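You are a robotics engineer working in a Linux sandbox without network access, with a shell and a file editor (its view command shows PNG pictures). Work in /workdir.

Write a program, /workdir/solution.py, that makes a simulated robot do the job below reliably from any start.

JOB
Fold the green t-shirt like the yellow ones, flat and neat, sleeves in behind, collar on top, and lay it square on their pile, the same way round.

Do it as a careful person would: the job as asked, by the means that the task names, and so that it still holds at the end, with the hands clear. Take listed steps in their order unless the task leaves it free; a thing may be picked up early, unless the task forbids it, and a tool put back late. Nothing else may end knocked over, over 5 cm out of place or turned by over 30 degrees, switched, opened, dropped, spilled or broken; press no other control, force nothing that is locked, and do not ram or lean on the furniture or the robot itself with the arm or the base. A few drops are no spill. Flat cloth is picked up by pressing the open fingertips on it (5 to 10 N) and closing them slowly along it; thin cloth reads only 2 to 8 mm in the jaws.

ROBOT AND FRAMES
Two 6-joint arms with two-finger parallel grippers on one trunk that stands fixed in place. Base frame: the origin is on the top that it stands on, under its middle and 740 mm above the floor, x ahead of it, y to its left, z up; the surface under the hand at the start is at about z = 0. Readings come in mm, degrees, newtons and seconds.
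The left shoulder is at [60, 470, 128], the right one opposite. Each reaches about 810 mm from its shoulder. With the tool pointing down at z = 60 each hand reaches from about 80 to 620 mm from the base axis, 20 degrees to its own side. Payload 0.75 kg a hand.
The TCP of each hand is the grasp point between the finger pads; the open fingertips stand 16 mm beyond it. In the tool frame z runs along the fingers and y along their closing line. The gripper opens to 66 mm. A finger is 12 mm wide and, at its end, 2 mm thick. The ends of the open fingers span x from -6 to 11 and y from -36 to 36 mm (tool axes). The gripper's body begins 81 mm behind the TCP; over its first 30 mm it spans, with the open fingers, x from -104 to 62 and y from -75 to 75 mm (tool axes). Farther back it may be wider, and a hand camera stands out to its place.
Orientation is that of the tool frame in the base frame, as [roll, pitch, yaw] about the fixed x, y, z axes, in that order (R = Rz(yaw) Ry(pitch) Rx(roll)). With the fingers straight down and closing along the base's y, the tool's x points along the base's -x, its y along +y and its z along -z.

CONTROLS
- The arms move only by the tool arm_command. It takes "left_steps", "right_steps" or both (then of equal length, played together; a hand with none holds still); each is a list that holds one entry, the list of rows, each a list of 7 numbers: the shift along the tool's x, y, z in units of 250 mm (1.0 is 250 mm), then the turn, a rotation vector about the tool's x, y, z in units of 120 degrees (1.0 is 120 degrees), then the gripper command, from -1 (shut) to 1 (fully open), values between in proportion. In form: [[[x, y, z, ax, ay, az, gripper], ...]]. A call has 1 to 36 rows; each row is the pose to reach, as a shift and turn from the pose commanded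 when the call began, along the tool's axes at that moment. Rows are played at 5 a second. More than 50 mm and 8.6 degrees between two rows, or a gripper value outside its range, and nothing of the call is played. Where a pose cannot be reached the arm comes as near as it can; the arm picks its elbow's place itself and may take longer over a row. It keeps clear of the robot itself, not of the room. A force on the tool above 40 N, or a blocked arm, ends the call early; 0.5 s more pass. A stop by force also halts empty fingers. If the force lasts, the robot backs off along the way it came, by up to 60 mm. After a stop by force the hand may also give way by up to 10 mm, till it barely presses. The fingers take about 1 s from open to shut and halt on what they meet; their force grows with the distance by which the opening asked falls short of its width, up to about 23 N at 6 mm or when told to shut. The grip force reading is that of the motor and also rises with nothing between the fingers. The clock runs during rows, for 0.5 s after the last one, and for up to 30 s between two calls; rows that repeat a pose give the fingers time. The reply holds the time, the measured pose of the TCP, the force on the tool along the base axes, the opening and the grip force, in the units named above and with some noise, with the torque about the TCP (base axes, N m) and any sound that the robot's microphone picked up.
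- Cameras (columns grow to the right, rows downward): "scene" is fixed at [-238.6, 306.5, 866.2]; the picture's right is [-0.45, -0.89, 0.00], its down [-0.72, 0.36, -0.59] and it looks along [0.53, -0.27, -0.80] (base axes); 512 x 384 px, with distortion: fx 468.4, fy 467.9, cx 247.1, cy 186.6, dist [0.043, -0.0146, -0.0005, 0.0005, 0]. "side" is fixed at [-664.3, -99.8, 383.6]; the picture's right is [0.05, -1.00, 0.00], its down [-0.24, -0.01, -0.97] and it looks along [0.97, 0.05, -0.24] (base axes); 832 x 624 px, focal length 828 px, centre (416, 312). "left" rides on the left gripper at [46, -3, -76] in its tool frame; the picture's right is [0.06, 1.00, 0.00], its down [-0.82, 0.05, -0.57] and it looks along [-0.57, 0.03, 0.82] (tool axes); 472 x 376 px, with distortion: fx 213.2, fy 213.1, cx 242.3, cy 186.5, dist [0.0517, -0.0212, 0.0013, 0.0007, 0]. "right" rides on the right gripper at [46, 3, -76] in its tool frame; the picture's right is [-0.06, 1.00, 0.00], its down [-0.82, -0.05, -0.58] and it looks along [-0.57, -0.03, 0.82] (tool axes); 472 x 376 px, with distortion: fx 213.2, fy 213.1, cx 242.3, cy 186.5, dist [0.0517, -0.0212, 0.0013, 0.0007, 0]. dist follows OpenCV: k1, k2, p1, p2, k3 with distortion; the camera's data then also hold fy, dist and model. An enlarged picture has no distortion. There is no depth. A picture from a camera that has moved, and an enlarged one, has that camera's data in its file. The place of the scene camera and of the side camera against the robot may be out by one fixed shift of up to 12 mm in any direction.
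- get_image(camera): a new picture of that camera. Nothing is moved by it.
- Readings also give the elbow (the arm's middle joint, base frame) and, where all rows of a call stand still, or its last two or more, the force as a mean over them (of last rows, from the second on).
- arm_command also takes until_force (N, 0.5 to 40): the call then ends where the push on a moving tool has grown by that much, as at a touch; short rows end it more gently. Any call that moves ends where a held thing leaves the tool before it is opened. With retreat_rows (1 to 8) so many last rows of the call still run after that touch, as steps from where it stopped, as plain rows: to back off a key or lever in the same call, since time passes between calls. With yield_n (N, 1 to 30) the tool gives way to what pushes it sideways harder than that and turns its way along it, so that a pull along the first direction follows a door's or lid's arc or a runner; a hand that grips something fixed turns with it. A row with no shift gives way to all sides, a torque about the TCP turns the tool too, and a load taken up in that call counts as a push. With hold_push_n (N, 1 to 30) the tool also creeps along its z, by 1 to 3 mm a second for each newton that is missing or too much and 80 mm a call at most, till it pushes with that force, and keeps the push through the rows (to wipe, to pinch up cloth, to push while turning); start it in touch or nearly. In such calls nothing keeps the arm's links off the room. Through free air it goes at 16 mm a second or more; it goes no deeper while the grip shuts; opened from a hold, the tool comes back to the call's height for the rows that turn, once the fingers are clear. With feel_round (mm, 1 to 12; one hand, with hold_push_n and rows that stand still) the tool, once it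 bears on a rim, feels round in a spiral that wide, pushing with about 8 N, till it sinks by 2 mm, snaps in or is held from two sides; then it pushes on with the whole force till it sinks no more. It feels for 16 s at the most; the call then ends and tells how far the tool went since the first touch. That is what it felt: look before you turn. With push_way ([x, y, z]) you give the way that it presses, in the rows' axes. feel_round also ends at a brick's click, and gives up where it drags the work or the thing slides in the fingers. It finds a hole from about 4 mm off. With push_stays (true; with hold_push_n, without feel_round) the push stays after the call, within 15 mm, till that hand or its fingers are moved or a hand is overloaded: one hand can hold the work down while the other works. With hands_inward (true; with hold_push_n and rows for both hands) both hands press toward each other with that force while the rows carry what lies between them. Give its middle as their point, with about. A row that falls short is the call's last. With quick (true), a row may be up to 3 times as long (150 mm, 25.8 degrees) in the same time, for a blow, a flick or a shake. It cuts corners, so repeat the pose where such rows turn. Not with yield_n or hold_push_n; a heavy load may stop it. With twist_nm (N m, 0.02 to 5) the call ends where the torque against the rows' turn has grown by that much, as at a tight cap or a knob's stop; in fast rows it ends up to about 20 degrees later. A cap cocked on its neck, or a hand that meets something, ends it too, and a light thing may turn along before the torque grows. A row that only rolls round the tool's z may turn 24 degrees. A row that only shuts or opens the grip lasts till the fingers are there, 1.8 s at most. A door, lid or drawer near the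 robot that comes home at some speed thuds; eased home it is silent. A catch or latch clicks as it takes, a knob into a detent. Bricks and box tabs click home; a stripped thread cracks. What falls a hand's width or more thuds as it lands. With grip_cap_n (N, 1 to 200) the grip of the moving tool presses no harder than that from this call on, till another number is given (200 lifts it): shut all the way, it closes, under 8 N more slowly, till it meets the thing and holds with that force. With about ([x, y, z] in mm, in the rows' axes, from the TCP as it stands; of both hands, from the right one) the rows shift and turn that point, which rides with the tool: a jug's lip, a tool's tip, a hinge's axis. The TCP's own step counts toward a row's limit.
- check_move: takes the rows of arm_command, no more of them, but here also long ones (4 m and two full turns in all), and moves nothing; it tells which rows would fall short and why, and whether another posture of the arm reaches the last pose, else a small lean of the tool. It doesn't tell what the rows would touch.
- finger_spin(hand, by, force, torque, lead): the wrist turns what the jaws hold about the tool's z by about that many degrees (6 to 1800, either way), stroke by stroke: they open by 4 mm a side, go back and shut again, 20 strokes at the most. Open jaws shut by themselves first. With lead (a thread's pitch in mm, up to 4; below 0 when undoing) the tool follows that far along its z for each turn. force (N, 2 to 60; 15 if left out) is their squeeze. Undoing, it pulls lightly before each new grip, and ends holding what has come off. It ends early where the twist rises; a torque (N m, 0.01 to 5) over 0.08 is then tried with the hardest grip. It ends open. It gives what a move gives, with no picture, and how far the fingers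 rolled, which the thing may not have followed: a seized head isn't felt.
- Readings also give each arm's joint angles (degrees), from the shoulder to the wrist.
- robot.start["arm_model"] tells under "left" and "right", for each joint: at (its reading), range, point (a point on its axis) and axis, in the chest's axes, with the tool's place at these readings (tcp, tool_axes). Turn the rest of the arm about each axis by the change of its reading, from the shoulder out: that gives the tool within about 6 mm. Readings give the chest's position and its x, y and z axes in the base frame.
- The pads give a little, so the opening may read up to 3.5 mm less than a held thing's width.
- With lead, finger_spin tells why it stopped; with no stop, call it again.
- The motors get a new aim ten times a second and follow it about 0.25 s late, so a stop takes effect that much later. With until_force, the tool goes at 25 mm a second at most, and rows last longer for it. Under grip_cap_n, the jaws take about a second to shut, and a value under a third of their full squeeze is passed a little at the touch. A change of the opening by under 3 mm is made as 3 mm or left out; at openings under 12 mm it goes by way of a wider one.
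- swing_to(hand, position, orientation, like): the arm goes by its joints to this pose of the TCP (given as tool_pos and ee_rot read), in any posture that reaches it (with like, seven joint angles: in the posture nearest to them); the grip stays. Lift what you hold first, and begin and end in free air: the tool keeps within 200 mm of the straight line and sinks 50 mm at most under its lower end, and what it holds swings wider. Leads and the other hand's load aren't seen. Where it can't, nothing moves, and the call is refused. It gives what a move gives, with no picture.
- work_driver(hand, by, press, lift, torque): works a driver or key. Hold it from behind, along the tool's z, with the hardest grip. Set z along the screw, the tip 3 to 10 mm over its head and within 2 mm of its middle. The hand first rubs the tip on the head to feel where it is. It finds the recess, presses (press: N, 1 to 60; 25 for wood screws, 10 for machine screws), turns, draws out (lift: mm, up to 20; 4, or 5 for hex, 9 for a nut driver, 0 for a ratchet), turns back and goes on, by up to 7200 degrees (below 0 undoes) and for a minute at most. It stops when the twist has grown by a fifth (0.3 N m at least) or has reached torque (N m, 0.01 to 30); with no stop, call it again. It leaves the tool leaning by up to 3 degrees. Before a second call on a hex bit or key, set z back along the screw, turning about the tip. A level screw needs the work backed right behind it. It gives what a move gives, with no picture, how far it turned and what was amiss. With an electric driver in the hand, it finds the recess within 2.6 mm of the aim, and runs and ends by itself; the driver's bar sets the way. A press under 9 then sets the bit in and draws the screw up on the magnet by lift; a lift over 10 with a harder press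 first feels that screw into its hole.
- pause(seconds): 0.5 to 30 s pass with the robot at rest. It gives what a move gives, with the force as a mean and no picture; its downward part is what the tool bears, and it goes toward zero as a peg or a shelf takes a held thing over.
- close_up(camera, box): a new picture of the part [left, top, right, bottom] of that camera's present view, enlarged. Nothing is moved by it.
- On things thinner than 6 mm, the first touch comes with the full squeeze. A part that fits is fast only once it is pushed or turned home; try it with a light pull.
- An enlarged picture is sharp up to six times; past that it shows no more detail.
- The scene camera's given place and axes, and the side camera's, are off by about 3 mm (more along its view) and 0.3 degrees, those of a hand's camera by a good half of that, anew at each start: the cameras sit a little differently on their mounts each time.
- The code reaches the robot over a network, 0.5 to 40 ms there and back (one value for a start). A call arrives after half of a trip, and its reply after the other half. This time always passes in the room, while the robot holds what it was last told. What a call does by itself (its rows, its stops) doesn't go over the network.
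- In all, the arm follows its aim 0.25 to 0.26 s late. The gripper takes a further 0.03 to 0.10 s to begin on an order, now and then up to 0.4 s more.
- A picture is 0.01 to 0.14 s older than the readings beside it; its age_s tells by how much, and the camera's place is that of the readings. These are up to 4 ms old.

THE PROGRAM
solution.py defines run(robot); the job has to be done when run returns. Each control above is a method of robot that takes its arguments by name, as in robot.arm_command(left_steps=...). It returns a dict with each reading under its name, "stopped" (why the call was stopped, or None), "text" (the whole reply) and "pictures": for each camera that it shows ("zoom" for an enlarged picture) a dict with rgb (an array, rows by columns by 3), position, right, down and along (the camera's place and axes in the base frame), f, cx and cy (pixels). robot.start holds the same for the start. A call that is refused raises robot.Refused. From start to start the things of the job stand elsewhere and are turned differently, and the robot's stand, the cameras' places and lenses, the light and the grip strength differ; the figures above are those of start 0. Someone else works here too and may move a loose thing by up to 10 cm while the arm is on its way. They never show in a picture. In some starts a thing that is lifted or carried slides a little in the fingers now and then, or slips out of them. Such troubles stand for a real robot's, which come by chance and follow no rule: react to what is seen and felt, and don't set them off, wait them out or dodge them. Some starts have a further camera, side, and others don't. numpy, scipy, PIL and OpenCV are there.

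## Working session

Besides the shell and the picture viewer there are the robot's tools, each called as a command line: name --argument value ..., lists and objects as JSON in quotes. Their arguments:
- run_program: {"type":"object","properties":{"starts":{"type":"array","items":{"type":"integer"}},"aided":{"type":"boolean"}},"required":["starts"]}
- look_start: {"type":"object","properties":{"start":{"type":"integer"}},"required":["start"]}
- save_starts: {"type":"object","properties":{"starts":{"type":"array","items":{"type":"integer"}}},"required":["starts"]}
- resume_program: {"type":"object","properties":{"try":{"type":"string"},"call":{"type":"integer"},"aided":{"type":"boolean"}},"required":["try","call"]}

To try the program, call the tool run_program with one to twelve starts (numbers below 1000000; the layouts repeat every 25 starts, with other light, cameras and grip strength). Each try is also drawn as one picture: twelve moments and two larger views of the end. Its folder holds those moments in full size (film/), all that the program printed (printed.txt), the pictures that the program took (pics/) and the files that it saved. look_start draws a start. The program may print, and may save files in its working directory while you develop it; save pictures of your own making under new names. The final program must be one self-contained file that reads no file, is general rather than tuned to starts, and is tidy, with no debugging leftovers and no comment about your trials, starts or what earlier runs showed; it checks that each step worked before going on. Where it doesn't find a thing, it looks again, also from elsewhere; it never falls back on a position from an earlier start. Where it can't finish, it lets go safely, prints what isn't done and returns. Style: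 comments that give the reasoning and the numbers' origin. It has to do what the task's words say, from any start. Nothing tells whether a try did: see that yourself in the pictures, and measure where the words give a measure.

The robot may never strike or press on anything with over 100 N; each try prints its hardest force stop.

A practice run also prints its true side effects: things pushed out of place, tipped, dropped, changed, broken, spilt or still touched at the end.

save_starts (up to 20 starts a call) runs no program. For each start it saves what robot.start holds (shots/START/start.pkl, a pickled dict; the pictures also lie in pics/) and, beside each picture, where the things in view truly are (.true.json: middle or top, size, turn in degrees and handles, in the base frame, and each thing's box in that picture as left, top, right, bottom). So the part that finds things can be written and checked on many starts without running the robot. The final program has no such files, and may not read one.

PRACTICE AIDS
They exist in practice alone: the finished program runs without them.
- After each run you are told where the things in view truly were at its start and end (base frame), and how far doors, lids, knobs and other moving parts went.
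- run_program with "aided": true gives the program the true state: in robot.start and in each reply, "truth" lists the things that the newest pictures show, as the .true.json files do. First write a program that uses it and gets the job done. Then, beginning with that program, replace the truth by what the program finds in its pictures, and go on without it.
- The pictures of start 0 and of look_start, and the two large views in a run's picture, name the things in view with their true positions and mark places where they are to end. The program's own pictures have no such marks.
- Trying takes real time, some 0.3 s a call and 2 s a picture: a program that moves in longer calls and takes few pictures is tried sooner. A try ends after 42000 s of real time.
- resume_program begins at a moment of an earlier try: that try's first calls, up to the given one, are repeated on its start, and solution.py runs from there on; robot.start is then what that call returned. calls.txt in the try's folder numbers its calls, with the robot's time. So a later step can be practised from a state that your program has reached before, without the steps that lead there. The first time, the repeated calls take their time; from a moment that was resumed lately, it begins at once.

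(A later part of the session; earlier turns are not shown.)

View /workdir/view/t.jpg

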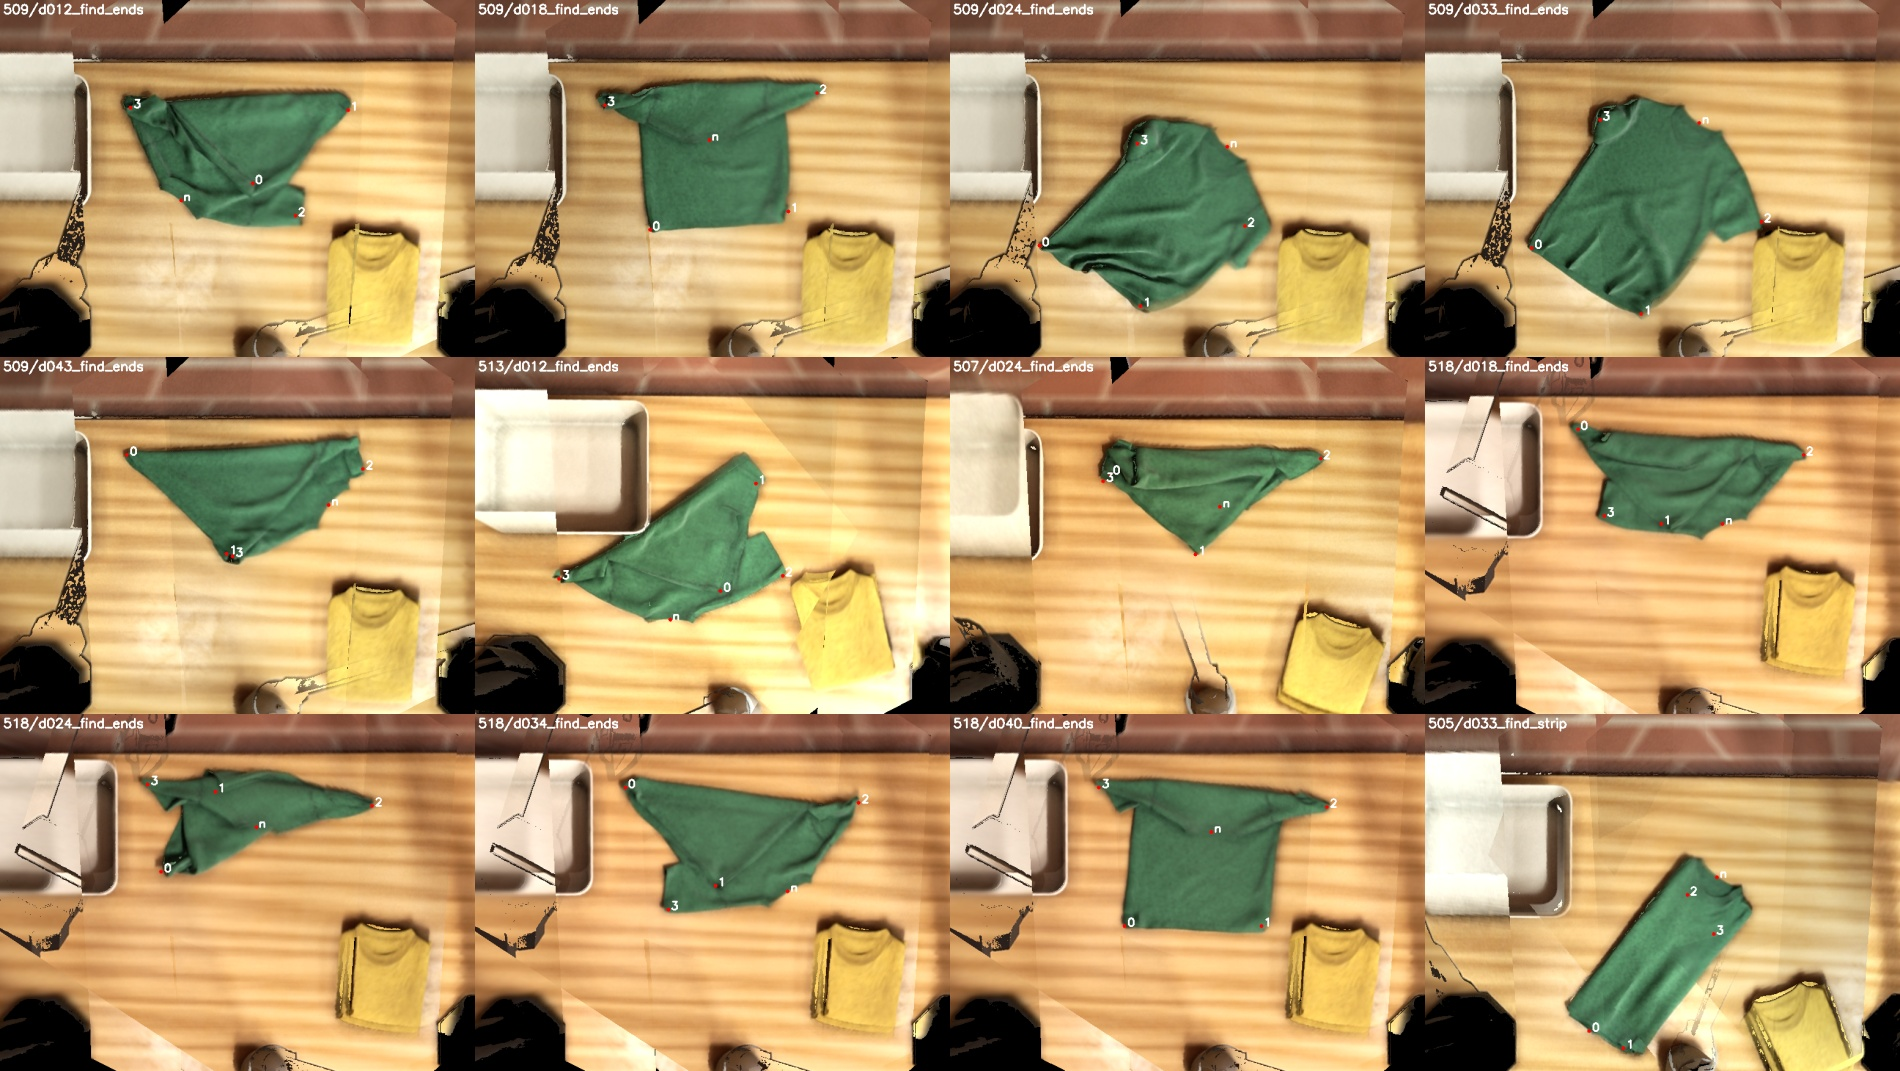

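```bash
cd /workdir; wc -l src/*.py dev/*.py; cat src/a_head.py; cat src/i_job.py
```

```text
   72 src/a_head.py
   72 src/b_kin.py
  132 src/c_arms.py
  161 src/d_view.py
  178 src/e_see.py
   94 src/f_room.py
  273 src/g_skills.py
  151 src/h_shirt.py
  318 src/i_job.py
   24 dev/aided1.py
   92 dev/hooks.py
    9 dev/var1.py
   13 dev/var2.py
   13 dev/var3.py
   20 dev/var4.py
   19 dev/var5.py
 1641 total
"""Fold the green t-shirt like the yellow ones and lay it on their pile.

Units: mm, degrees, base frame.
"""
import contextlib
import itertools

import cv2
import numpy as np
from scipy import ndimage, optimize, special
from scipy.spatial.transform import Rotation as Rot

HANDS = L, R = 'left', 'right'
SIDE, OTHER = {L: 1, R: -1}, {L: R, R: L}


class Setback(Exception):
    """A step did not work; the shirt has to be looked at anew."""


class Blocked(Setback):
    """A move was not begun, because it is out of reach or its way is not free."""


def demand(condition, complaint):
    if not condition:
        raise Setback(complaint)


def unit(degrees):
    return np.array([np.cos(np.radians(degrees)), np.sin(np.radians(degrees))])


def heading(v):
    return float(np.degrees(np.arctan2(v[1], v[0])))


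def wrap(degrees, period=360):
    return (degrees + period / 2) % period - period / 2


def norm(v):
    return np.linalg.norm(v, axis=-1)


def at(xy, z):
    return np.array([xy[0], xy[1], z], float)


def placed(points, origin, turn):
    """Plane points, turned about zero and then shifted to origin."""
    c, s = unit(turn)
    return np.asarray(points, float) @ np.array([[c, s], [-s, c]]) + origin


def along(points, spacing=8.):
    """Evenly spread points on a line through the given ones."""
    return np.vstack([np.linspace(a, b, int(norm(np.subtract(b, a)) / spacing) + 1, endpoint=False)
                      for a, b in zip(points, points[1:])])


class Lie:
    """How a thing lies: the origin and heading of its own frame on the table."""

    def __init__(self, origin, turn):
        self.origin, self.turn = origin, turn

    def world(self, points):
        return placed(points, self.origin, self.turn)

    def own(self, points):
        return placed(points - self.origin, 0, -self.turn)


# ------------------------------------------------------------------- the job
# This cloth is limp: whatever lies outside the line between the two hands flops over, and a fold
# that hangs free swings open. So each hold lays open what the next one needs (one corner, two far
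# corners, the sleeves, the hem), and once the sides are in, no long loose end leaves the table.
HIGH = 545.        # the shirt hangs free from any of its points
STRETCH = 12.      # friction keeps two hands about this much closer than they are told to be
DIAGONAL = norm(SLEEVE - HEM * MIRROR) - 2 * INSET + STRETCH
ROUND = 6.         # length that the round of a fold takes up
WAD = 10.          # cloth between the fingertips and the crest of the fold that they hold
STRIP, PACKET = 10., 20.    # heights of the edges, with the sides in and once folded in half
TUCK = 95.         # a flap of the strip that is short enough to hang without swinging open
GAP = 22.          # the hem ends this far short of the collar's tips, just under the shoulders
TURNING = 170.
TAUT = 20.
CLOSING, EDGE_IN, WIDE = 90., 22., 40.
BELOW = 45.


class Folder(Skills):
    """The steps of the job. Each ends in a state that it has checked, or raises Setback."""

    def take_corner(self, avoid):
        """Pinch the corner that sticks out farthest, but none of those to avoid; gives the hand that has it."""
        # Seen from aside, a bulge of a heap seems to stick out beyond it: look from above.
        middle = spots(largest(green_mask(self.views))).mean(0)
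        self.views += self.look_at(L if middle[1] > 0 else R, middle)
        mask = largest(green_mask(self.views))
        outline, middle = outline_of(mask), spots(mask).mean(0)
        within = {h: self.room.access(h, outline) > -15 for h in HANDS}
        out = norm(outline - middle) * (within[L] | within[R])
        for point in avoid:
            out[norm(outline - point) < 150] *= .1
        while out.any():
            hand, corner = L if within[L][out.argmax()] else R, outline[out.argmax()]
            with contextlib.suppress(Blocked):
                self.rest(OTHER[hand])
                self.pinch({hand: corner_toward(heading(corner - middle), corner, 35)})
                return hand
            out[norm(outline - corner) < 50] = 0
        raise Setback('the shirt is out of reach')

    def hoist(self, hand, xy):
        """Let the shirt hang from one hand above this point."""
        tip = self.arms.pose[hand].tip
        self.guide({hand: at(tip, 130)}, {hand: np.maximum(tip, (170, -np.inf, 330))}, {hand: at(xy, HIGH)}, step=48)

    def swap_hands(self, neck):
        """Give a sleeve to the other hand by way of the table: laid out anew, the shirt shows its other face."""
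        self.pinch({R: corner_toward(neck.turn - 75, neck.world(SLEEVE * MIRROR), 110)})
        lie = self.room.place(np.array([(-260, -120), (20, -60), (20, 60), (-260, 120)]),
                              [(h, (0, 0), REACH - 40) for h in HANDS] + [(R, (-150, 0), 590)], range(45, 136, 15))
        self.hoist(R, lie.world((-150, 0)))
        self.guide({R: at(lie.world((-150, 0)), 150)}, {R: at(lie.origin, 15)}, step=35)
        self.release(R)
        self.survey()
        self.pinch({L: corner_toward(lie.turn, lie.origin, 60)})
        return L

    def trail(self, hand):
        """Let the shirt hang from one hand, then draw its lowest end out on the table."""
        lie = self.room.place(np.array([(-40, -70), (220, -70), (220, 70), (-40, 70)]),
                              [(hand, (0, 0), 590), (OTHER[hand], (0, 0), REACH), (hand, (330, 0), REACH)],
                              SIDE[hand] * np.arange(90, 151, 15))
        self.hoist(hand, lie.world((-20, 0)))
        self.guide({hand: at(lie.world((330, 0)), 260)}, step=35)
        return lie

    def take_far_corners(self, hand):
        """From a hold with one hand to two far-apart corners in both.

        Wherever a shirt is held, a corner hangs lowest; from a corner, it is an opposite one.
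        """
        for _ in range(3):
            lie = self.trail(hand)
            self.survey()
            # To the scene camera, the part that still hangs would seem to lie beyond the lowest end.
            self.views = [view for view in self.views if view.camera in HANDS]
            self.pinch({OTHER[hand]: corner_toward(lie.turn + 180, lie.origin, 260)})
            # A dragged cloth that rises to a hand is longer than its span by 0.7 of that rise.
            held = self.arms.pose[hand].tip
            if norm((held - self.arms.pose[OTHER[hand]].tip)[:2]) + .7 * held[2] > DIAGONAL - 60:
                return
            self.guide({hand: at(held, 60)})
            self.release(hand)
            self.rest(hand)
            hand = OTHER[hand]
        raise Setback('no two corners of the shirt were found')

    def lay(self, span, start, end, depth, outline, visits, headings):
        """Let the shirt hang that deep between the hands, and lay it down as they go from start to end.

        These count along the frame of outline (its left half) and visits; see Room.place.
        """
        starts, ends = ({h: np.array([a, SIDE[h] * span / 2]) for h in HANDS} for a in (start, end))
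        visits = visits + [(h, ends[h], LONG_REACH) for h in HANDS]
        lie = self.room.place(np.vstack([outline, other_side(np.array(outline))]), visits, headings, starts)
        self.carry({h: at(lie.world(starts[h]), depth + 45) for h in HANDS})
        self.guide({h: at(lie.world(ends[h]), 15) for h in HANDS}, step=35)
        self.release(*HANDS)
        return lie

    def lay_doubled(self):
        """Laid down by two far corners, the shirt lies doubled, with its shoulders or its hem open."""
        visits = [(h, (-250, -15 * SIDE[h]), REACH) for h in HANDS] + [(L, (-150, 230), REACH), (L, (-290, 142), REACH)]
        self.lay(DIAGONAL, -405, 0, 340, [(10, 250), (-230, 170), (-330, 130)], visits, range(-30, 31, 5))

    def lay_by_sleeves(self, neck):
        """From the sleeves' tips the body hangs smooth, so the hem comes to lie open."""
        self.pinch({h: corner_toward(neck.turn - 75 * SIDE[h], neck.world(SLEEVE * (1, -SIDE[h])), 110) for h in HANDS})
        self.lay_doubled()

    def lay_flat(self, point, drag):
        """Lay the shirt down with the collar away; the hands hold this point of it and its mirror image."""
        span = np.clip(norm(self.arms.pose[L].tip - self.arms.pose[R].tip), 2 * point[1] - 10, 2 * point[1] + 15)
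        depth = max(point[0], COLLAR_TIP[0] - point[0]) + 7
        visits = [(R, (385, -98), REACH), (L, (INSET, -93), REACH), (L, SHOULDER_HOLD, REACH + 60)]
        visits += [(h, HEM_HOLD * (1, SIDE[h]), REACH + 50) for h in HANDS]
        # The free part of the table runs aslant, from beside the post to beyond the pile.
        return self.lay(span + TAUT, point[0] + np.sign(drag) * depth + drag, point[0], depth,
                        [(435, 60), (385, 170), (250, 190), (-20, 160)], visits, range(-50, -4, 5))

    def lay_by_hem(self, hem):
        self.pinch({h: corner_toward(hem.turn + 135 * SIDE[h], hem.world(HEM * (1, SIDE[h])), 50, 1.4 * INSET)
                    for h in HANDS})
        return self.lay_flat(HEM_HOLD, 30)

    def lay_by_shoulders(self, neck):
        self.pinch({h: neck.finder(SHOULDER_HOLD * (1, SIDE[h])) for h in HANDS})
        return self.lay_flat(SHOULDER_HOLD, -65)

    def find_ends(self, laid):
        """The matches of the hem and of the shoulders, or None for an end that does not lie open."""
        self.survey()
        mask = green_mask(self.views)
        hem = recognise(mask, [HEM_RIM], laid.turn if laid else 0)
        if not laid:
            return hem, recognise(mask, [SLEEVE_RIM, other_side(SLEEVE_RIM)], 180)
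        neck = Match(mask, NECK_RIM, laid)
        return hem, neck if neck.miss < FITS else None

    def find_collar(self, lie, height):
        """How far left of lie's axis the neckline is, or None if it does not show even from close by."""
        patch = np.array([at(lie.world((a, b)), height) for a in (320, 435) for b in (-85, 85)])
        hand = max(HANDS, key=lambda h: self.room.access(h, patch.mean(0)[None, :2])[0])
        views = list({view.camera: view for view in self.views if view.camera in HANDS}.values())
        for closer in (False, True):
            if closer:
                views = self.look_at(hand, patch.mean(0), 300)
            seen = [neckline(zoom, lie, height) for view in views for zoom in self.enlarged(view, patch)]
            plainness, offset = max(seen, default=(0, None))
            if plainness > PLAIN:
                return offset
        return None

    def spread(self):
        """Lay the shirt down by one end after the other, till it lies flat on its back."""
        done, laid, holds = [], None, []
        for _ in range(12):
            hem, neck = self.find_ends(laid)
            flat = laid and hem and neck and norm(hem.world(NAPE) - neck.world(NAPE)) < 45
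            if flat and self.find_collar(neck, CLOTH) is not None:
                return hem, neck
            if laid and neck and not flat and 'shoulders' not in done and not (hem and hem.miss < neck.miss):
                done, laid = done + ['shoulders'], self.lay_by_shoulders(neck)
            elif hem and not flat and done.count('hem') < 2:
                done, laid = done + ['hem'], self.lay_by_hem(hem)
            elif neck and not laid and not done:
                done = ['sleeves']
                self.lay_by_sleeves(neck)
            else:
                self.take_far_corners(self.swap_hands(neck) if flat else self.take_corner(holds))
                self.lay_doubled()
                # The same two corners would give the same result: every other time, begin elsewhere.
                self.starts += 1
                holds = [] if self.starts % 2 else [self.arms.pose[h].tip[:2] for h in HANDS]
                done, laid = [], None
        raise Setback('the shirt would not lie flat on its back')

    def find_strip(self, turn, height):
        self.survey()
        self.views += self.look_at(L, spots(green_mask(self.views, height)).mean(0), 380)
        return Strip(green_mask(self.views, height), turn)

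    def fold_sides(self, hem, neck):
        """Fold both sides in behind, in one move.

        Lifted by the line of its right fold, the shirt hangs with that side behind it. The left side
        is laid down first; then the hands turn back and lay the middle on top of it.
        """
        half = (self.room.pile.width + ROUND) / 2
        held = {R: below_shoulder(half + ROUND / 2), L: np.array([INSET, half])}
        self.pinch({R: neck.finder(held[R] * MIRROR), L: hem.finder(held[L] * MIRROR)})
        ends = {R: held[R][0] + STRETCH / 2, L: held[L][0] - STRETCH / 2}
        path = [(half - 227, 375), (half + 108, TURNING), (.75 * half, TURNING - 5), (-.15 * half, 55), (WAD - half, 14)]
        visits = [(h, (ends[h], path[n][0]), LONG_REACH + 30) for h in HANDS for n in (1, -1)]
        visits += [(h, (a, SIDE[h] * 75), reach) for h in HANDS
                   for a, reach in ((393, REACH), (TUCK, REACH), (2 * TUCK - 240, LONG_REACH))]
        near = min(2 * TUCK - 220, -10)
        lie = self.room.place(np.array([(near, 130), (near, -100), (200, -100), (SLEEVE[0], -150), (430, -100), (430, 130)]),
                              visits, range(-80, -9, 5), {h: np.array([ends[h], path[0][0]]) for h in HANDS})
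        # The hem is folded a little narrower, for it has to vanish under the shoulders.
        stations = [{h: at(lie.world((ends[h], b)), z - 8 * (h == L and 100 < z < 200)) for h in HANDS} for b, z in path]
        self.carry(stations[0])
        self.guide(stations[1], step=32)
        self.guide(*stations[2:], step=28)
        self.release(*HANDS)
        strip = self.find_strip(lie.turn, STRIP)
        demand(abs(strip.width - 2 * half) < 20 and strip.stray < 18, 'the sides did not fold in straight')
        offset = self.find_collar(Lie(strip.world((strip.length - COLLAR_TIP[0], 0)), strip.turn), STRIP)
        demand(offset is not None and abs(offset) < 20, 'the collar is not in the middle')
        return strip

    def take_edges(self, strip, a, height, inset=18., closing=90., jaws=36.):
        """Pinch both edges of the strip at a; gives a function for the hands' stations along a lie."""
        self.pinch({h: strip.finder(a, SIDE[h], inset, closing) for h in HANDS}, jaws, height)
        across = {h: strip.own(self.arms.tip(h)[:2])[1] + SIDE[h] * STRETCH / 3 for h in HANDS}
        return lambda lie, a, z: {h: at(lie.world((a, across[h])), z) for h in HANDS}

    def tuck_hem(self, strip):
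        """Turn the end of the hem under: lift the strip a little way above it, and lay it back down."""
        over = self.take_edges(strip, TUCK, STRIP)
        self.guide(over(strip, 2 * TUCK + 5, TUCK + 5), step=25)
        self.guide(over(strip, 2 * TUCK - 55, TUCK - 35), over(strip, TUCK - 5, 18), step=22)
        self.release(*HANDS)
        tucked = self.find_strip(strip.turn, STRIP + 5)
        demand(abs(strip.length - tucked.length - TUCK) < 35, 'the hem did not turn under')
        return tucked

    def fold_in_half(self, strip):
        """Fold the lower half in behind; the hem stays on the table throughout.

        With the hem turned under, the strip is peeled up by its shoulders and rolled out past the hem,
        back upward. Then the hands turn, and lay the upper half on it.
        """
        tucked = self.tuck_hem(strip)
        hem = strip.length - tucked.length - ROUND
        over = self.take_edges(tucked, tucked.length - 30, STRIP)
        held = 45    # below the collar's tips, once the jaws have gathered their pleat
        fold = hem + GAP - (strip.length + GAP - ROUND) / 2
        self.guide(over(tucked, 15, tucked.length - held - 15), over(tucked, hem + held + 150 - strip.length, 150), step=28)
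        self.guide(over(tucked, fold + 30, 158), over(tucked, hem + GAP - held - 22, 55),
                   over(tucked, hem + GAP - held, PACKET + 4), step=24)
        self.release(*HANDS)
        packet = self.find_strip(tucked.turn, PACKET)
        pile = self.room.pile
        demand(abs(packet.length - pile.length) < 22 and abs(packet.width - pile.width) < 22 and packet.stray < 15,
               'the halves do not lie on each other')
        return packet

    def look_at_pile(self):
        """Views of the pile from above, and from the scene camera."""
        pile = self.room.pile
        views = [view for end in (-1, 1)
                 for view in self.look_at(R, pile.middle + end * 50 * unit(azimuth(R, pile.middle)), 400)]
        self.rest(R)
        return views + self.pictures('scene')

    def stack(self, packet):
        """Lift the packet by its open end, so that it hangs as a closed loop, and lay it on the pile."""
        pile = self.room.pile = Pile(self.look_at_pile(), self.room.pile)    # it may have been moved
        self.room.update([])
        over = self.take_edges(packet, packet.length - BELOW, PACKET, EDGE_IN, CLOSING, WIDE)
        hanging = packet.length - BELOW - 15 * (CLOSING > 0)
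        # The fold is at a = 0 of this frame when the packet lies in the middle of the pile.
        goal = Lie(pile.middle + (4 - packet.length / 2) * unit(pile.heading), pile.heading)
        self.guide(over(packet, 20, hanging), over(packet, 10, pile.top + hanging + 30), step=28)
        self.carry(over(goal, 40, pile.top + hanging + 30))
        # The mast can keep the left arm from the pile's near end.
        for start in range(-20, 50, 10):
            with contextlib.suppress(Blocked):
                self.guide(over(goal, start, pile.top + hanging + 15), over(goal, hanging - 8, pile.top + 45),
                           over(goal, hanging - 4, pile.top + PACKET + 2), step=24)
                return self.release(*HANDS)
        raise Blocked('the pile is out of reach')

    def inspect(self):
        self.survey()
        self.views += self.look_at_pile()

    def let_go(self):
        """Put whatever is held down on the free table, and take the hands away."""
        arms = self.arms
        shut = [h for h in HANDS if arms.pose[h].opening == 0]
        lifted = [h for h in shut if arms.holds(h) and arms.pose[h].tip[2] > 110]
        with contextlib.suppress(Setback):
            if len(lifted) == 2:
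                self.guide({h: at(arms.pose[h].tip, 80) for h in HANDS})
                lifted = []
        with contextlib.suppress(Setback):
            self.release(*(h for h in shut if h not in lifted[:1]))
        with contextlib.suppress(Setback):
            self.rest(*self.free_hands())
        for hand in lifted[:1]:
            with contextlib.suppress(Setback):
                spot = self.room.place(np.array([(-150, -150), (150, -150), (150, 150), (-150, 150)]),
                                       [(h, (0, 0), 580) for h in HANDS], [0]).origin
                self.guide({hand: at(spot, 400)}, {hand: at(spot, 70)})
            with contextlib.suppress(Setback):
                self.release(hand)
                self.rest(hand)


def run(robot):
    folder = Folder(robot)
    folder.get_bearings()
    for attempt in range(ATTEMPTS):
        try:
            folder.stack(folder.fold_in_half(folder.fold_sides(*folder.spread())))
            folder.inspect()
            return
        except Setback as setback:
            print(f'Setback: {setback}')
            folder.let_go()


ATTEMPTS = 3
```

```bash
cd /workdir; cat src/g_skills.py; cat dev/hooks.py dev/var5.py
```

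```text
# -------------------------------------------------------------------- skills
# Fingertips (x, y, z), yaw and lean of the right hand; the left one mirrors it. The tour shows
# wall and table from varied wrist angles, for the calibration. From the first lookout a hand sees
# the table under it and, between its fingers, the middle; from the second it sees the middle whole.
TOUR = [(380, -170, 190, 45, 0), (330, -130, 160, 75, 20), (190, -210, 280, 140, 0),
        (190, -220, 290, 65, 0), (350, -300, 290, -5, 0), (340, -230, 300, 40, 0)]
LOOKOUTS = [(380, -300, 330, 90, 0), (380, -240, 350, 90, 22)]
# The leans to choose from for a hand that holds cloth; x is away from its shoulder.
LEANS = np.array([(0, 0)] + [size * unit(way) for size in range(15, 110, 15)
                             for way in range(0, 360, 30) if size <= 60 or unit(way)[0] > .4])
CLOTH = 4.       # thickness of the shirt lying flat, back and front together
PRESS = 5.       # at 400 mm from its shoulder an arm gives 1.5 N a mm, so this presses with about 8 N
JAWS = 30.       # opening for a pinch: it takes in a corner and little else
ROOMY = 25.      # a gap that leaves room for the arms' lag and for the cameras' error


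def mirrored(hand, x, y, z, yaw, lean):
    return Pose((x, -y * SIDE[hand], z), -yaw * SIDE[hand], lean * unit(-yaw * SIDE[hand]))


def green_mask(views, height=CLOTH):
    """The map of the shirt. A hand that hides a part of it may cut it into patches."""
    mask = largest(fuse(views, greenness, height) > 0, share=.1)
    if mask.sum() * CELL ** 2 < 50 ** 2:
        raise Setback('the green shirt is not in view')
    return mask


def crowding(gap):
    """The cost of a gap: nothing where it is roomy, steeply more as it closes."""
    return (np.maximum(ROOMY - gap, 0) / 8) ** 2 + 10 * np.maximum(3 - gap, 0)


class Skills:
    """Looking, pinching, carrying and letting go."""

    def __init__(self, robot):
        self.robot, self.arms, self.errors = robot, Arms(robot), {}
        self.room, self.views, self.starts = None, [], 0

    def pictures(self, *cameras):
        views = []
        for camera in cameras:
            picture = self.robot.get_image(camera=camera)['pictures'][camera]
            views.append(View(camera, picture, self.arms.reading))
            if camera in self.errors:
                views[-1].correct(self.errors[camera])
        return views

    def enlarged(self, view, points):
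        """An enlarged picture of these points, by a camera that still is where it took that view."""
        uv = view.pixels(points)
        box = np.r_[uv.min(0), uv.max(0)]
        if (box < 0).any() or (box[2:] > view.rgb.shape[1::-1]).any():
            return []
        picture = self.robot.close_up(camera=view.camera, box=[int(edge) for edge in box])['pictures']['zoom']
        zoom = View(view.camera, picture, self.arms.reading)
        zoom.correct(self.errors[view.camera])
        return [zoom]

    def go(self, poses):
        """Take empty hands to poses: straight, or by a detour, or one after the other.

        The still row at the end lets the arms settle, for a picture is older than its readings.
        """
        now = {h: self.arms.pose[h] for h in poses}
        up = {h: p.moved(z=max(120 - p.tip[2], 0)) for h, p in now.items()}
        ahead = {h: p.but(tip=np.maximum(p.tip, (240, -np.inf, 200))) for h, p in now.items()}
        back = {h: p.moved(-110 * unit(azimuth(h, p.tip))) for h, p in up.items()}
        routes = [[up, poses], [up, ahead, poses], [back, poses]]
        routes += [[{h: via[h]} for h in order for via in (detour, poses)]
                   for detour in (up, ahead, back) for order in itertools.permutations(poses)]
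        for route in routes:
            with contextlib.suppress(Blocked):
                return self.arms.move(*route, poses)
        raise Blocked('a hand finds no free way')

    def view_from(self, poses):
        self.go(poses)
        return self.pictures(*poses)

    def get_bearings(self):
        """Calibrate the hands and their cameras, and find wall, basket and pile."""
        views = []
        for stop in TOUR + LOOKOUTS:
            views += self.view_from({h: mirrored(h, *stop) for h in HANDS})
        views += self.pictures('scene')
        # The wall stands about a finger's width behind the table's edge.
        errors, agreeing = calibrate(views, far_edge(views) + 15)
        if agreeing < 100:
            raise Setback('the cameras do not agree with each other')
        self.errors = errors
        self.arms.offsets = {h: errors[h][6:] for h in HANDS}
        self.room = self.arms.room = Room(views)
        self.views = views

    def free_hands(self):
        return [h for h in HANDS if self.arms.pose[h].opening > 0]

    def rest(self, *hands):
        home = {h: mirrored(h, *LOOKOUTS[0]) for h in hands}
        self.go({h: p for h, p in home.items() if norm(p.tip - self.arms.pose[h].tip) > 1})

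    def survey(self):
        """Look at the table with the free hands."""
        hands = self.free_hands()
        self.rest(*hands)
        self.views = self.pictures('scene', *hands)
        self.views += self.view_from({h: mirrored(h, *LOOKOUTS[1]) for h in hands})

    def look_at(self, hand, xy, distance=330.):
        """A picture that has this point amid its clear band, as steep as the arm can make it."""
        yaw = azimuth(hand, xy)
        for lean in range(0, 60, 5):
            # The camera is 92 mm behind the fingertips and 46 mm beside them; the band
            # above the fingers has its middle 10 degrees ahead of the tool's axis.
            camera = at(xy, 0) - distance * tool_axes(yaw, (lean + 10) * unit(yaw))[:, 2]
            pose = Pose(camera + tool_axes(yaw, lean * unit(yaw)) @ (-46, 0, 92), yaw, lean * unit(yaw))
            if self.arms.joints_for(hand, pose, 0) is not None:
                with contextlib.suppress(Blocked):
                    return self.view_from({hand: pose})
        return []

    def postures(self, hand, tip, yaw, opening):
        """Poses in which to pinch at tip, as (cost, pose, body), best first.

        The jaws should close across yaw. Leaning about their closing line keeps both tips on the
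        cloth and adds reach; turning off yaw does too, and both make room for the other hand.
        """
        found, straight = [], azimuth(hand, tip)
        for turn, lean in itertools.product(range(-180, 180, 15), range(-30, 60, 10)):
            off, twist = wrap(turn, 180), wrap(yaw + turn - straight)
            if abs(twist) > 150 or abs(off) > 60:
                continue
            pose = Pose(tip, straight + twist, lean * unit(straight + twist), opening)
            joints = [self.arms.joints_for(hand, pose.moved(z=z), 0) for z in (20, -10)]
            if all(q is not None for q in joints):
                balls = body(hand, joints[1] + self.arms.offsets[hand])
                cost = (off / 20) ** 2 + (lean / 25) ** 2 + (twist / 100) ** 2
                found.append((cost + crowding(self.room.clearance(balls) + 10), pose, balls))
        if not found:
            raise Blocked(f'the {hand} hand cannot reach {np.round(tip)}')
        return sorted(found, key=lambda option: option[0])[:30]

    def aim(self, finders, jaws, height):
        """The best poses for the finders' points that keep the two hands clear of each other."""
        mask = green_mask(self.views, height)
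        found = {h: find(mask) for h, find in finders.items()}
        options = [self.postures(h, at(found[h][0], self.room.ground(found[h][0])), found[h][1], jaws)
                   if h in found else [(0, None, self.arms.body(h))] for h in HANDS]
        pair = min(itertools.product(*options),
                   key=lambda p: p[0][0] + p[1][0] + crowding(gap_between(p[0][2], p[1][2])))
        return {h: option[1] for h, option in zip(HANDS, pair) if h in found}

    def pinch(self, finders, jaws=JAWS, height=CLOTH):
        """Pinch the cloth. A finder (one for each hand) gives a point and a yaw from the shirt's map."""
        for harder in (1, 1.5, 2):
            # A last look from close by sharpens the aim, and shows if the shirt was moved meanwhile.
            planned = self.aim(finders, jaws, height)
            self.views += self.view_from({h: p.moved(-1.8 * p.lean, 130, opening=OPEN)
                                          for h, p in planned.items()})
            self.nip(self.aim(finders, jaws, height), PRESS * harder, max(16, height + 8))
            finders = {h: find for h, find in finders.items() if not self.arms.holds(h)}
            if not finders:
                return
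            self.release(*finders)
            self.survey()
        raise Setback('the cloth could not be pinched')

    def nip(self, poses, press, hover):
        """Press the open fingertips on the cloth, shut them along it and lift it a little."""
        arms = self.arms
        arms.move({h: p.moved(z=55) for h, p in poses.items()},
                  {'step': 20, **{h: p.moved(z=hover) for h, p in poses.items()}})
        # Friction holds each hand some millimetres off its aim, and will do so again on the way down.
        lags = {h: np.clip(arms.tip(h) - arms.pose[h].tip, (-8, -8, -2), (8, 8, 14)) for h in poses}
        poses = {h: p.but(tip=p.tip - lags[h]) for h, p in poses.items()}
        arms.move({'step': 9, **poses})
        give = {h: norm((p.tip - SHOULDER[h])[:2]) / 400 for h, p in poses.items()}    # a longer arm is softer
        poses = {h: p.but(tip=at(p.tip, arms.tip(h)[2] - lags[h][2] - press * give[h])) for h, p in poses.items()}
        shut = {h: p.but(opening=0) for h, p in poses.items()}
        lifted = {'step': 15, **{h: p.moved(z=40) for h, p in shut.items()}}
        for legs in ([poses, shut, shut, lifted], [shut, lifted], [lifted]):
            try:
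                return arms.move(*legs)
            except Setback as stop:
                # A pleat that gives way between the closing jaws is taken for a thing that has been lost.
                if 'left the tool' not in str(stop):
                    raise

    def leanings(self, hand, pose):
        """The leans with which a hand reaches a pose: the poses, their costs and their bodies."""
        found = []
        for lean in placed(LEANS, 0, azimuth(hand, pose.tip)):
            q = self.arms.joints_for(hand, pose.but(lean=lean), 0)
            if q is not None:
                balls = body(hand, q + self.arms.offsets[hand])
                cost = (norm(lean) / 35) ** 2 + (q[3] / 70) ** 2 + crowding(self.room.clearance(balls))
                found.append((pose.but(lean=lean), cost, balls))
        if not found:
            raise Blocked(f'the {hand} hand cannot reach {pose.tip.round()}')
        return list(zip(*found))

    def path_through(self, stations):
        """Poses at most 150 mm apart through the stations. The jaws turn as the cloth does."""
        def facing(tips):
            return heading(tips[L] - tips[R]) if len(tips) == 2 else azimuth(*next(iter(tips.items())))

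        path = [{h: self.arms.pose[h] for h in stations[0]}]
        for station in stations:
            start = {h: p.tip for h, p in path[-1].items()}
            count = 1 + int(max(norm(station[h] - start[h]) for h in start) / 150)
            for part in np.arange(1, count + 1) / count:
                tips = {h: start[h] + part * (station[h] - start[h]) for h in start}
                turn = wrap(facing(tips) - facing({h: p.tip for h, p in path[-1].items()}))
                # The wrist rolls 175 degrees either way; leaning may use up the last 35 of them.
                path.append({h: p.but(tip=tips[h], yaw=np.clip(p.yaw + turn, azimuth(h, tips[h]) - 140,
                                                               azimuth(h, tips[h]) + 140))
                             for h, p in path[-1].items()})
        return path[1:]

    def guide(self, *stations, step=40.):
        """Take the held cloth through stations (hand -> fingertips), and check that it is still held.

        Each hand in turn gets the cheapest smooth run of leans that keeps it clear of the other.
        """
        hands, path = list(stations[0]), self.path_through(stations)
        options = {h: [self.leanings(h, poses[h]) for poses in path] for h in hands}
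        bodies = {h: [None if h in hands else self.arms.body(h)] * len(path) for h in HANDS}
        for hand in hands + hands[:-1]:
            total, leans, came_from = np.zeros(1), [self.arms.pose[hand].lean], []
            for (poses, costs, balls), other in zip(options[hand], bodies[OTHER[hand]]):
                before, leans = leans, np.array([p.lean for p in poses])
                steps = total + (norm(leans[:, None] - before) / 22) ** 2
                came_from.append(steps.argmin(1))
                total = steps.min(1) + costs + [crowding(gap_between(b, other)) if other else 0 for b in balls]
            best = total.argmin()
            for n in reversed(range(len(path))):
                path[n][hand], _, bodies[hand][n] = (column[best] for column in options[hand][n])
                best = came_from[n][best]
        self.arms.move(*path, step=step)
        for hand in hands:
            if not self.arms.holds(hand):
                raise Setback(f'the {hand} hand has lost the cloth')

    def carry(self, aims):
        """Take both hands up to the aims, rising first so that the cloth is not dragged over things.

        They turn about their middle, and keep the cloth as taut all the way as it is to be there.
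        """
        now, stations = {h: self.arms.pose[h].tip for h in HANDS}, []
        middles = np.array([(tips[L] + tips[R])[:2] / 2 for tips in (now, aims)])
        spans = np.array([(tips[L] - tips[R])[:2] for tips in (now, aims)])
        turn = wrap(heading(spans[1]) - heading(spans[0]))
        for part, rise in ((.1, .35), (.35, .75), (.7, .95), (1, 1)):
            middle = middles[0] + part * (middles[1] - middles[0])
            z = {h: now[h][2] + rise * (aims[h] - now[h])[2] for h in HANDS}
            half = unit(heading(spans[0]) + part * turn) * np.sqrt(norm(spans[1]) ** 2 - (z[L] - z[R]) ** 2) / 2
            stations.append({h: at(middle + SIDE[h] * half, z[h]) for h in HANDS})
        self.guide(*stations, step=45)

    def release(self, *hands):
        """Make up for the way that friction has cost, open, and rise slowly so that the cloth drops off."""
        arms = self.arms
        lags = {h: np.clip(arms.pose[h].tip - arms.tip(h), -8, 8)[:2] for h in hands}
        if len(hands) == 2:    # what the taut cloth holds them back by is no lag
            across = unit(heading(arms.pose[L].tip - arms.pose[R].tip))
            lags = {h: lags[h] - across * (across @ (lags[h] - lags[OTHER[h]])) / 2 for h in hands}
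        there = {h: arms.pose[h].moved(lags[h]) for h in hands}
        opened = {h: p.but(opening=max(JAWS, p.opening)) for h, p in there.items()}
        arms.move(there, opened, {'step': 20, **{h: p.moved(-.5 * p.lean, 40) for h, p in opened.items()}})
# ---- development hooks
import pickle, time, os, re, functools
np.set_printoptions(precision=0, suppress=True, linewidth=250)
LOG = open('log.txt', 'w'); T0 = time.time(); DEV = {'robot': None, 'n': 0, 'truth': None, 'depth': 0, 'folder': None}
_m = re.search(r'start(\d+)', os.getcwd()); START = int(_m.group(1)) if _m else 0
def log(*a): print(*a, file=LOG, flush=True)
def now(): return DEV['folder'].arms.reading['time'] if DEV['folder'] else 0
def note_truth(r):
    for t in r.get('truth') or []:
        if 'green' in t['name']: DEV['truth'] = t
        elif 'yellow' in t['name'] and t['centre'][2] > 25: DEV['pile'] = t
def tstr():
    t = DEV['truth']
    return '' if not t else f"corners {np.round(t['own_corners']).astype(int).tolist()} neck {np.round(t['neck']).astype(int).tolist()} open {t.get('lies_open')} top {t.get('top_z')}"
class Spy:
    def __init__(s, robot): s.r = robot; s.start = robot.start; s.Refused = robot.Refused; s.calls = 0
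    def arm_command(s, **k):
        if time.time() - T0 > CAP: raise TimeUp
        k.update(EXTRA); t = time.time(); r = s.r.arm_command(**k); s.calls += 1
        n = len(next(v for q, v in k.items() if q.endswith('steps'))[0])
        log('  ' * DEV['depth'] + f"#{s.calls} t={r['time']:.1f} rows {n} real {time.time() - t:.0f}", *(f"{h[0]} {np.round(r[h + '_tool_pos'])} w {r[h + '_gripper_width']} g {r[h + '_grip_force']} Fz {r[h + '_ft_force'][2]:.0f}" for h in HANDS if h + '_steps' in k), r['stopped'] or '')
        s.last = k; return r
    def get_image(s, camera):
        r = s.r.get_image(camera=camera); s.calls += 1; note_truth(r); return r
    def close_up(s, **k):
        s.calls += 1; return s.r.close_up(**k)
EXTRA = {}; CAP = 8000
class TimeUp(Exception): pass
def dump(tag, **k):
    f = DEV['folder']; DEV['n'] += 1
    pickle.dump(dict(tag=tag, t=now(), truth=DEV['truth'], pile=DEV.get('pile'), views=[dict(vars(v)) for v in f.views], **k), open(f"d{DEV['n']:03d}_{tag}.pkl", 'wb'))
def snap(tag):
    f = DEV['folder']; DEV['n'] += 1
    ims = [f.robot.get_image(camera=c)['pictures'][c]['rgb'] for c in ('scene', 'side') if c in f.robot.start['pictures']]
    ims = [cv2.resize(i, (i.shape[1] * 624 // i.shape[0], 624)) for i in ims]
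    cv2.imwrite(f"s{DEV['n']:03d}_{tag}.jpg", np.hstack(ims)[..., ::-1]); log('  ' * DEV['depth'] + f"SNAP {DEV['n']} {tag}", tstr())
STACK = []
def plain(v):
    if isinstance(v, Lie): return ('lie', v.origin, v.turn, getattr(v, 'rim', None), {k: getattr(v, k) for k in ('length', 'width', 'stray', 'miss') if hasattr(v, k)})
    if isinstance(v, (tuple, list)): return [plain(x) for x in v]
    if isinstance(v, np.ndarray) and v.size > 12: return v
    return v
def brief(v):
    if isinstance(v, Strip): return f'Strip({np.round(v.origin)},{v.turn:.1f},L{v.length:.0f} W{v.width:.0f} stray{v.stray:.0f})'
    if isinstance(v, Lie): return f'Lie({np.round(v.origin)},{v.turn:.1f},m{getattr(v, "miss", 0):.1f})'
    if isinstance(v, Pose): return f'P({np.round(v.tip)},y{v.yaw:.0f},l{np.round(v.lean)})'
    if isinstance(v, dict): return '{' + ','.join(f'{k}:{brief(x)}' for k, x in v.items()) + '}'
    if isinstance(v, (tuple, list)): return '(' + ','.join(brief(x) for x in v) + ')'
    if isinstance(v, np.ndarray): return str(np.round(v)) if v.size <= 12 else f'area {v.sum() * CELL ** 2:.0f}' if v.dtype == bool else f'abs50/90/max {np.percentile(abs(v), (50, 90, 100))}'
    if isinstance(v, (float, np.floating)): return f'{v:.1f}'
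    return 'fn' if callable(v) else type(v).__name__ if isinstance(v, View) else str(v)
STAGES = {'take_far_corners', 'lay_doubled', 'lay_by_hem', 'fold_sides', 'fold_in_half', 'stack', 'inspect'}
def save_state(name, args):
    f = DEV['folder']; A = f.arms
    if not hasattr(f, 'robot'): return
    room = dict(vars(f.room)); room['pile'] = dict(vars(f.room.pile))
    pickle.dump(dict(stage=name, t=now(), args=plain(args), errors=f.errors, room=room, views=[dict(vars(v)) for v in f.views], commanded=A.commanded, offsets=A.offsets,
                     pose={h: vars(p) for h, p in A.pose.items()}, reading={k: v for k, v in A.reading.items() if k != 'pictures'}), open(f'state{f.robot.calls:03d}_{name}.pkl', 'wb'))
def trace(cls, name, dumps=False):
    fn = getattr(cls, name)
    @functools.wraps(fn)
    def wrapped(self, *a, **k):
        if isinstance(self, Skills): DEV['folder'] = self
        if name in STAGES: save_state(name, a)
        log('  ' * DEV['depth'] + f'> {name}', brief(a), f't={now():.0f} real={time.time() - T0:.0f}'); DEV['depth'] += 1; STACK.append(name); out = None
        try:
            out = fn(self, *a, **k); return out
        except Setback as e:
            if not getattr(e, 'seen', 0): e.seen = 1; log('  ' * DEV['depth'] + 'SETBACK', e)
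            raise
        finally:
            DEV['depth'] -= 1; STACK.pop()
            if out is not None: log('  ' * DEV['depth'] + f'< {name}', brief(out))
            if dumps: dump(name, out=plain(out), args=[plain(x) for x in a if isinstance(x, (Lie, np.ndarray))], poses={h: vars(p) for h, p in DEV['folder'].arms.pose.items()})
    setattr(cls, name, wrapped)
for _n, _f in list(vars(Folder).items()):
    if callable(_f): trace(Folder, _n, _n in ('find_ends', 'find_strip', 'inspect'))
for _n in ('get_bearings', 'pinch', 'nip', 'release', 'guide', 'carry'): trace(Skills, _n, _n in ('get_bearings', 'pinch'))
_move = Arms.move
def _snapping_move(self, *legs, **k):
    try: return _move(self, *legs, **k)
    finally:
        if STACK and STACK[-1] in SNAP_IN or STACK and STACK[-1] == 'nip' and any(self.pose[h].opening == 0 and h in legs[-1] for h in HANDS) and 'step' in legs[-1]: snap([s for s in STACK if s not in ('guide', 'lay', 'pinch', 'lay_flat', 'hoist', 'take_edges')][-1]); log('  ' * DEV['depth'] + 'POSES', brief(self.pose), 'TIPS', *(np.round(self.tip(h)) for h in HANDS))
Arms.move = _snapping_move
SNAP_IN = {'guide', 'release'}
_run = run
def run(robot):
    note_truth(robot.start); variant()
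    try: _run(Spy(robot))
    except TimeUp: log('TIME UP')
    snap('end'); f = DEV['folder']; log('PILE', vars(f.room.pile), DEV.get('pile')); log('END', now(), time.time() - T0, DEV['truth'])
def variant(): pass
# ---- variants
CAP = 7800
STARTS = [505, 506, 507, 508, 509, 510, 511, 512, 513, 514, 518, 521]
def variant():
    global CLOSING, EDGE_IN, WIDE, TUCK, TURNING, BELOW
    k = STARTS.index(START) if START in STARTS else int(os.environ.get('K', 0))
    TUCK = (95., 125.)[k % 2]; TURNING = (162., 170., 178.)[k % 3]
    CLOSING, EDGE_IN, WIDE = ((90., 22., 40.), (0., 12., 44.))[k // 2 % 2]
    log('VARIANT tuck', TUCK, 'turning', TURNING, 'stack', CLOSING, EDGE_IN, WIDE)
_demand = demand
def demand(condition, complaint):
    if not condition and STACK and STACK[-1] in ('fold_sides', 'tuck_hem', 'fold_in_half'): return log('WOULD FAIL', complaint)
    _demand(condition, complaint)
_neckline = neckline
def neckline(view, lie, height):
    out = _neckline(view, lie, height); t = DEV['truth']
    if t: c = lie.own(np.array(t['own_corners'])[:, :2]); log('NECKLINE', view.camera, f'{out[0]:.2f} {out[1]}', 'true up', c[3, 1] > c[2, 1], 'nape', lie.own(np.array(t['neck'][:2])))
    DEV['n'] += 1; pickle.dump((dict(vars(view)), lie.origin, lie.turn, height, t, list(STACK)), open(f"z{DEV['n']:03d}.pkl", 'wb'))
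    return out
```

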